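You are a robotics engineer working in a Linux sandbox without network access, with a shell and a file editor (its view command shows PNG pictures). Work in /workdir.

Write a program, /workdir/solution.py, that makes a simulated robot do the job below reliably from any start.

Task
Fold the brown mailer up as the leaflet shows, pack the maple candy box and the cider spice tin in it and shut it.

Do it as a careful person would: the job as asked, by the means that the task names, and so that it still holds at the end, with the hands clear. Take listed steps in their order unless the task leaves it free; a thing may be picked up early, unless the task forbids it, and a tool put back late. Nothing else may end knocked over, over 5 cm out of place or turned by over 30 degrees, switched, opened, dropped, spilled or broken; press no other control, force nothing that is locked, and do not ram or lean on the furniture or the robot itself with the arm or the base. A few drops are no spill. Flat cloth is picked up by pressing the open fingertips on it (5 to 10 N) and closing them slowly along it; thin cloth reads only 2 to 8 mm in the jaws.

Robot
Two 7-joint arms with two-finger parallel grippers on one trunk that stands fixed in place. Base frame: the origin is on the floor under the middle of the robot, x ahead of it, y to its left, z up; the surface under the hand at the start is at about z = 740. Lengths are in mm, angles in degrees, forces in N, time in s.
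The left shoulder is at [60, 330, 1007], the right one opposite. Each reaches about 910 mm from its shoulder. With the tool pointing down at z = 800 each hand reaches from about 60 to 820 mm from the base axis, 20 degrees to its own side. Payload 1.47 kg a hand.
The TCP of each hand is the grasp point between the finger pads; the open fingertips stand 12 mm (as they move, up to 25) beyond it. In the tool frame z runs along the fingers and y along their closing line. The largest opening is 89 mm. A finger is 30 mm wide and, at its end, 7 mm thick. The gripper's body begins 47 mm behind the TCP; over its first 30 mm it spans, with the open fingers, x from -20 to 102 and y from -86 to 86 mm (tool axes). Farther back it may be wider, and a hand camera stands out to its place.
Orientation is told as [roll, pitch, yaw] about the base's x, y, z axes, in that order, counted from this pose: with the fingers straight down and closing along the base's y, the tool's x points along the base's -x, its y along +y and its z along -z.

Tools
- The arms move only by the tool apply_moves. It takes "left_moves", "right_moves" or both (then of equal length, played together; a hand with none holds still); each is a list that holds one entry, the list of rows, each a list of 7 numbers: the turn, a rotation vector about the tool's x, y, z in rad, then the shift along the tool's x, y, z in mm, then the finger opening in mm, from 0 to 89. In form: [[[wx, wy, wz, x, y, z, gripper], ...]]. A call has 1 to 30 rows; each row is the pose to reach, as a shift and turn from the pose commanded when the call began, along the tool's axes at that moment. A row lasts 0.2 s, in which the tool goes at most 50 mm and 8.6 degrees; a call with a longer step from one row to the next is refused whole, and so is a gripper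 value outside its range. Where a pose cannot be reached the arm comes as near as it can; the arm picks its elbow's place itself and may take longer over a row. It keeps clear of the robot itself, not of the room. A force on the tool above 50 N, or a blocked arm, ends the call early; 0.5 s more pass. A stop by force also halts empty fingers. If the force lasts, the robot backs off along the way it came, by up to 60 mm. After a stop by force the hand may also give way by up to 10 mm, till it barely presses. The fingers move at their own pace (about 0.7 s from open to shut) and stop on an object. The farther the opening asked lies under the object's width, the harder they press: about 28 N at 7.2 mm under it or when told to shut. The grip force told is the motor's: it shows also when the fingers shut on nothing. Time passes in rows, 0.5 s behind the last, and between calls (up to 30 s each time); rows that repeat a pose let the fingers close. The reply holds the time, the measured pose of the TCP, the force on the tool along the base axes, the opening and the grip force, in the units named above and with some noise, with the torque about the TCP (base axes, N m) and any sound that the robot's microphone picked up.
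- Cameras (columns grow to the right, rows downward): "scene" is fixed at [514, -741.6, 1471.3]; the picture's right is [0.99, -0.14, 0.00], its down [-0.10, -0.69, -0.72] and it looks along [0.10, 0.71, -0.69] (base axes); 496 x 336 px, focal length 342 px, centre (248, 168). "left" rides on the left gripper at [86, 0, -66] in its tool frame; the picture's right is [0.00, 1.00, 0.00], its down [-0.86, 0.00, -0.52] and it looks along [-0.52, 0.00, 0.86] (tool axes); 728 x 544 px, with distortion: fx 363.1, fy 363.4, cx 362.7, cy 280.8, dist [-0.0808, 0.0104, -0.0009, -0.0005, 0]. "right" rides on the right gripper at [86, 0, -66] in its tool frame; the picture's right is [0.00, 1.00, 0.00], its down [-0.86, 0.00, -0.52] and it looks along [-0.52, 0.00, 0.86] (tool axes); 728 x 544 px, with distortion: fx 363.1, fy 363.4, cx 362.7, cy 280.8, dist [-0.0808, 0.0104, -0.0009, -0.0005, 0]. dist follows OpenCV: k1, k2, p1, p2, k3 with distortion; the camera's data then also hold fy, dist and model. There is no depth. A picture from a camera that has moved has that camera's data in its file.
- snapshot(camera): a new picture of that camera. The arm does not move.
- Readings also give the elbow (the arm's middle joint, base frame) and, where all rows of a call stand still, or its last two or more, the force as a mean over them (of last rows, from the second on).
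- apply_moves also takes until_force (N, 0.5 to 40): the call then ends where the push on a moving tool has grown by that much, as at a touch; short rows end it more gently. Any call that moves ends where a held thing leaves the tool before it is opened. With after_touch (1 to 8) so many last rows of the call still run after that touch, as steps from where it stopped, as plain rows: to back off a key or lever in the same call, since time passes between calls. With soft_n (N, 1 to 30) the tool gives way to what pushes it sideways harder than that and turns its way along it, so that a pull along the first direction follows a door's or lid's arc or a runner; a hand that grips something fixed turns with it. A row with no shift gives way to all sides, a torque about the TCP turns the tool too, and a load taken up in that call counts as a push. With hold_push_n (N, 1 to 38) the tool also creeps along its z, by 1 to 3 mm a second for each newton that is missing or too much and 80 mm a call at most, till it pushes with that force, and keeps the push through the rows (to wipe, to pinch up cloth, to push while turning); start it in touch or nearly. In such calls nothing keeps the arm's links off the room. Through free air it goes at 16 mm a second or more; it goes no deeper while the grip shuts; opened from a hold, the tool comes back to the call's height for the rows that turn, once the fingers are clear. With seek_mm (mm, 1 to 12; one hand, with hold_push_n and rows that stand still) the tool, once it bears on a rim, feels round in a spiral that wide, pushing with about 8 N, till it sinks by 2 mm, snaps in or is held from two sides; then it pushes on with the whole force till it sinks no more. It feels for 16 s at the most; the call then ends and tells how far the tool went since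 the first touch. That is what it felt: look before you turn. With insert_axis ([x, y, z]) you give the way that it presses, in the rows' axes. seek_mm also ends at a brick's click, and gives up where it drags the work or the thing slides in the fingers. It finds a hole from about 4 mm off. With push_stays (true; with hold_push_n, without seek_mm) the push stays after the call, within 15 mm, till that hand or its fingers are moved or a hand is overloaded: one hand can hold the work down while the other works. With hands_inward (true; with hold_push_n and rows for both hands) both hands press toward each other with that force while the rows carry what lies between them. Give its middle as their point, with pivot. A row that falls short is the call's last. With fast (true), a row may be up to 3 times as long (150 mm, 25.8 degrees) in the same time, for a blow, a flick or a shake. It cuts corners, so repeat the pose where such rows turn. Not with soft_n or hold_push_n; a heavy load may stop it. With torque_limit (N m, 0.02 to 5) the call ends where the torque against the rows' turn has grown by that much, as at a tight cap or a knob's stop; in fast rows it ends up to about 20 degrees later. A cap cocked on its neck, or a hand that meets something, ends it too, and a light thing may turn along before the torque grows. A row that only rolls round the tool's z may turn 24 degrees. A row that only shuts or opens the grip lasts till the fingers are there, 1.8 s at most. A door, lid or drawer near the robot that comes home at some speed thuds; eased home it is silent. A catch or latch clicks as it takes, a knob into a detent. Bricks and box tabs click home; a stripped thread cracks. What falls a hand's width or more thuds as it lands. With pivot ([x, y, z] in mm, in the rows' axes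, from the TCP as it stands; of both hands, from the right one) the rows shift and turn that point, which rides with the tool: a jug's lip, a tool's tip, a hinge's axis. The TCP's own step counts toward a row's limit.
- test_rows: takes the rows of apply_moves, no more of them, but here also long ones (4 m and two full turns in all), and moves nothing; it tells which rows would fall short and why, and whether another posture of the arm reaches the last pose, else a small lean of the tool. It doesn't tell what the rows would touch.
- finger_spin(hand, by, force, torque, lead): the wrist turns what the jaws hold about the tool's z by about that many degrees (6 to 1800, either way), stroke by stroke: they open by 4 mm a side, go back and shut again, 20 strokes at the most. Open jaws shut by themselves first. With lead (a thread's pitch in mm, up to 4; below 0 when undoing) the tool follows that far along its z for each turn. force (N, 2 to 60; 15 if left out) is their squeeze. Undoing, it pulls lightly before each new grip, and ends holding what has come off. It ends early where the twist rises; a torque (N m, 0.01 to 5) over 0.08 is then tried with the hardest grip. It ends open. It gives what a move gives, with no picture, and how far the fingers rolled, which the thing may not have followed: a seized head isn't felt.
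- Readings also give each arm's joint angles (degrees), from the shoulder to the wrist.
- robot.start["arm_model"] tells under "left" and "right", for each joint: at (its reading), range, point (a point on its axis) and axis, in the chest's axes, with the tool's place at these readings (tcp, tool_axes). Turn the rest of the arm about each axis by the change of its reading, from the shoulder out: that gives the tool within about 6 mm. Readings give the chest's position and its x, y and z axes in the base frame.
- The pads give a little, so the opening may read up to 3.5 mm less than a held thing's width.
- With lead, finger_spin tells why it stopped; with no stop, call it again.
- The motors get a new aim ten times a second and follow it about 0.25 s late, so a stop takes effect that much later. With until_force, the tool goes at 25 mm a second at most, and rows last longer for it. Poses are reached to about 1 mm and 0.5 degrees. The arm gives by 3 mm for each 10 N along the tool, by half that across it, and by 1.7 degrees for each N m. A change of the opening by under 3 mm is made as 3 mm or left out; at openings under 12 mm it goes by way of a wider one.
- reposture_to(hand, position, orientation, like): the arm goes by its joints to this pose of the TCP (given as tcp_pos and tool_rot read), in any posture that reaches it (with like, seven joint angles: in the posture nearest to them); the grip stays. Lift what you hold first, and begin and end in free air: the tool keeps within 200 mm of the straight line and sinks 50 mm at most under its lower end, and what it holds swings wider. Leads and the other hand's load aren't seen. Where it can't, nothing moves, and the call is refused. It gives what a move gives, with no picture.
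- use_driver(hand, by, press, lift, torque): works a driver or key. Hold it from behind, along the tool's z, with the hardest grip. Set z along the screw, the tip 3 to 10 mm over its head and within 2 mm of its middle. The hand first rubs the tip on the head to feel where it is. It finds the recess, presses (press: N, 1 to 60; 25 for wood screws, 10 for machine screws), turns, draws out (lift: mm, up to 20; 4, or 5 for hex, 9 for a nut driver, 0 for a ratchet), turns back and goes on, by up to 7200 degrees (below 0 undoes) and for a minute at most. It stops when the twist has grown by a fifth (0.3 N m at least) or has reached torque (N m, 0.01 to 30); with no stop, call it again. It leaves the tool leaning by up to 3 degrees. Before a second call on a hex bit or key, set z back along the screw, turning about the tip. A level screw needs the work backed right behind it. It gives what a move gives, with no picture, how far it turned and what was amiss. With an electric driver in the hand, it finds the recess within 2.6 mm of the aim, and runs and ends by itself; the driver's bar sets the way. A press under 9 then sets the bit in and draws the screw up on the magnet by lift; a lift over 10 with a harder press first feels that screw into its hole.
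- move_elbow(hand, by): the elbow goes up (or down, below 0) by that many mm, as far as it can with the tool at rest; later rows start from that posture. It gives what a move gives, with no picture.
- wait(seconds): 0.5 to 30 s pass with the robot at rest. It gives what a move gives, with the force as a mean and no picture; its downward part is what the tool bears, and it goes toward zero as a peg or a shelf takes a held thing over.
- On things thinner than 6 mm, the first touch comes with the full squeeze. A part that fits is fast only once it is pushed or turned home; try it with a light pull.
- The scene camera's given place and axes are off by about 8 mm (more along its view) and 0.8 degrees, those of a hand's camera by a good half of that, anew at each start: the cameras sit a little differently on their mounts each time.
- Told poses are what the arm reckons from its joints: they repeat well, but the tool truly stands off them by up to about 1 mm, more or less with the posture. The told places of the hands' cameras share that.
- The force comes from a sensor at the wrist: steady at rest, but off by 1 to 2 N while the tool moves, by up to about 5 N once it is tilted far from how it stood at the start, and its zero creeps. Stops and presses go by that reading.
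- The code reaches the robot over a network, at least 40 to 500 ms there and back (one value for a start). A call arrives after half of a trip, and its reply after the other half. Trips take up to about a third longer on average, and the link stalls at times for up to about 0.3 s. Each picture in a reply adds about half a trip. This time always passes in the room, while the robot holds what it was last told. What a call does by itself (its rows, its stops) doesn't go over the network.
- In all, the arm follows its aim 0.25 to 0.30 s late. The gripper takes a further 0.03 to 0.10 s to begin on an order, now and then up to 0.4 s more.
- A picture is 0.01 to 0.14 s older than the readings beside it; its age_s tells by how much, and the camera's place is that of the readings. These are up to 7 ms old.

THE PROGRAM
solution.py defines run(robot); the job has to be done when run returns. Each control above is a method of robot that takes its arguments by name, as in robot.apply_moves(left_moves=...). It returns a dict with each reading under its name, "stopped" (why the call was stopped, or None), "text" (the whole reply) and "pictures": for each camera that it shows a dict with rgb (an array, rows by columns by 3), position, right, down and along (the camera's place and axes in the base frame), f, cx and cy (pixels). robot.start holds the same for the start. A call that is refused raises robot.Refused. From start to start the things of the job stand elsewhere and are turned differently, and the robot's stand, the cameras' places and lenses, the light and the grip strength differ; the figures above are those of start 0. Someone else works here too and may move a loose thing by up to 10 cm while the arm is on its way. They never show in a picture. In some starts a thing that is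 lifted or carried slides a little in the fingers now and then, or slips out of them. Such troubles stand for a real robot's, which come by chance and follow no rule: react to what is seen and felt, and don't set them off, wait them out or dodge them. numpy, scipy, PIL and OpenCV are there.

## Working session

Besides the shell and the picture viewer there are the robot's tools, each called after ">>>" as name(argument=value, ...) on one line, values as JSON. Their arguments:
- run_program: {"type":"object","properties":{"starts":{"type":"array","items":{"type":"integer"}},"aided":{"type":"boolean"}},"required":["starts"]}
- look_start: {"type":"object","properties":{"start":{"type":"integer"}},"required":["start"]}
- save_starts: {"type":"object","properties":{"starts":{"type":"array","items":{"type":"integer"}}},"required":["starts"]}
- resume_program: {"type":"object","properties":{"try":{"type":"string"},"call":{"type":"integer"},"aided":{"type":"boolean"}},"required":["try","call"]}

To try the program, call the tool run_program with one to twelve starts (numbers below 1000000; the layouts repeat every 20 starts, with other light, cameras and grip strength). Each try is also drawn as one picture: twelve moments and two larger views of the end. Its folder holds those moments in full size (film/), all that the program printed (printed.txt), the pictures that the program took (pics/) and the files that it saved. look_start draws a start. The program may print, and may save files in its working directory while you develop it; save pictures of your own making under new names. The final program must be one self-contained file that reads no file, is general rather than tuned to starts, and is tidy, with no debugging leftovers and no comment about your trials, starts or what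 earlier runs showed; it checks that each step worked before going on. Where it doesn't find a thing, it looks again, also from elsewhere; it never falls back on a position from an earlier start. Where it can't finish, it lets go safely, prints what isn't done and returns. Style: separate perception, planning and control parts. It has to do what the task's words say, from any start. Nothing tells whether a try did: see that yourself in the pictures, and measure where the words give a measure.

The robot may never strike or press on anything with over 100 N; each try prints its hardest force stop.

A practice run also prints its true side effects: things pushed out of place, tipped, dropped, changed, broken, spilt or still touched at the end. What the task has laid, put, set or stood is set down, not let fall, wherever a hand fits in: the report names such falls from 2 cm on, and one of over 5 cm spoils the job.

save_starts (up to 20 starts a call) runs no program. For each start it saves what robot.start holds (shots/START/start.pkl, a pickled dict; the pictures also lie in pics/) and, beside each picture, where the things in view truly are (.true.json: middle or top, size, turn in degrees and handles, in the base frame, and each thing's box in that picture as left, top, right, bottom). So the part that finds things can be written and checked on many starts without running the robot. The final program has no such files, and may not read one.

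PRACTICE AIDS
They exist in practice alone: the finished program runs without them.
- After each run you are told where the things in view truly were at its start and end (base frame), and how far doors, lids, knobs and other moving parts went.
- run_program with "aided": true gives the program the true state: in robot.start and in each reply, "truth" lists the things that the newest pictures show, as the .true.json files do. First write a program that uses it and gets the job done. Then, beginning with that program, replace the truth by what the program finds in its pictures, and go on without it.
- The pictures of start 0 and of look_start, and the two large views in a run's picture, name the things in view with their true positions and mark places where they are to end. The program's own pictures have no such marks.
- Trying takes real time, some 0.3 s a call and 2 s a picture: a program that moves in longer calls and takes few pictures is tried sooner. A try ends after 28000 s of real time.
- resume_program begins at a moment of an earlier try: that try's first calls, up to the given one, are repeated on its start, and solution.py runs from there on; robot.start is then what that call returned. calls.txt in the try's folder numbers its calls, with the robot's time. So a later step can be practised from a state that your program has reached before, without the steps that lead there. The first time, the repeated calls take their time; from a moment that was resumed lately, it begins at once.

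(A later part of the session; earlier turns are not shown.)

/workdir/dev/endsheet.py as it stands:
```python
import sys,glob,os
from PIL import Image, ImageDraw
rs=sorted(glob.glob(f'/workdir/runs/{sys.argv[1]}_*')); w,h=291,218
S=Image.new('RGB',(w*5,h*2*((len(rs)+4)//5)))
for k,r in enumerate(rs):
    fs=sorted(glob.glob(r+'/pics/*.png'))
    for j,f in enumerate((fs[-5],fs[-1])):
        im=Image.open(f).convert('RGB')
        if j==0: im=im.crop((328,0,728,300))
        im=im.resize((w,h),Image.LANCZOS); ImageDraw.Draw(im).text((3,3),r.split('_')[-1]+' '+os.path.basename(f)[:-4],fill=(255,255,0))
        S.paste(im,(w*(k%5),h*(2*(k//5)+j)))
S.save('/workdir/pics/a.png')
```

```bash
cd /workdir; python3 dev/endsheet.py 053; python3 -c "
from PIL import Image
im=Image.open('pics/a.png'); im.resize((int(im.width*.8),int(im.height*.8)),Image.LANCZOS).save('pics/a.png')"; md5sum solution.py runs/053_start126/solution.py; grep -nE "truth|open\(|pickle|DEV|import " solution.py; awk 'length>120' solution.py | wc -l
```

```text
7d834a8b49b3b2f7ae7f69738d172a30  solution.py
7d834a8b49b3b2f7ae7f69738d172a30  runs/053_start126/solution.py
11:import itertools
12:import math
13:import re
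14:from collections import namedtuple
16:import cv2
17:import numpy as np
18:from scipy.spatial.transform import Rotation
0
```

View /workdir/pics/a.png

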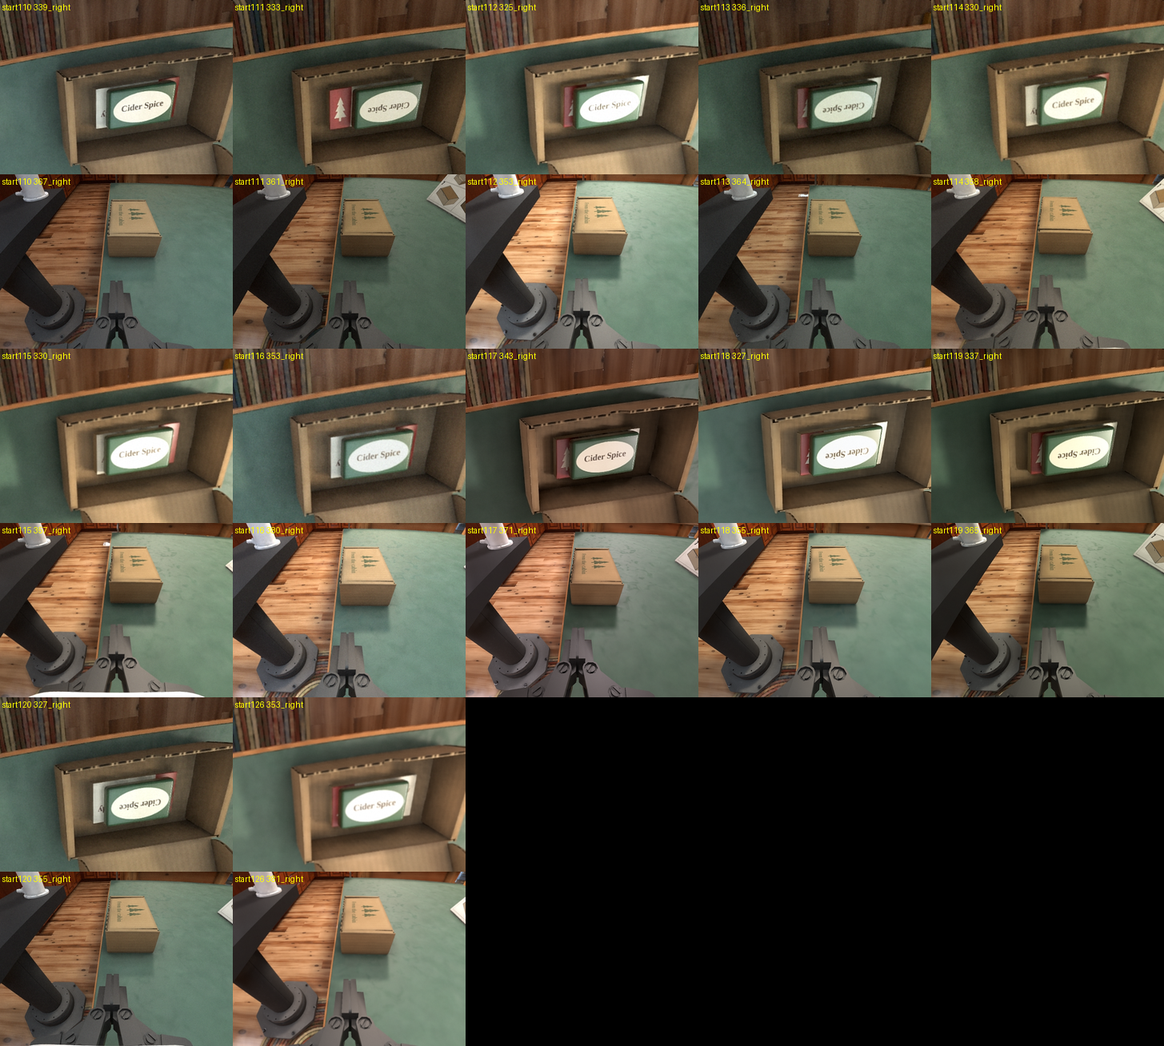

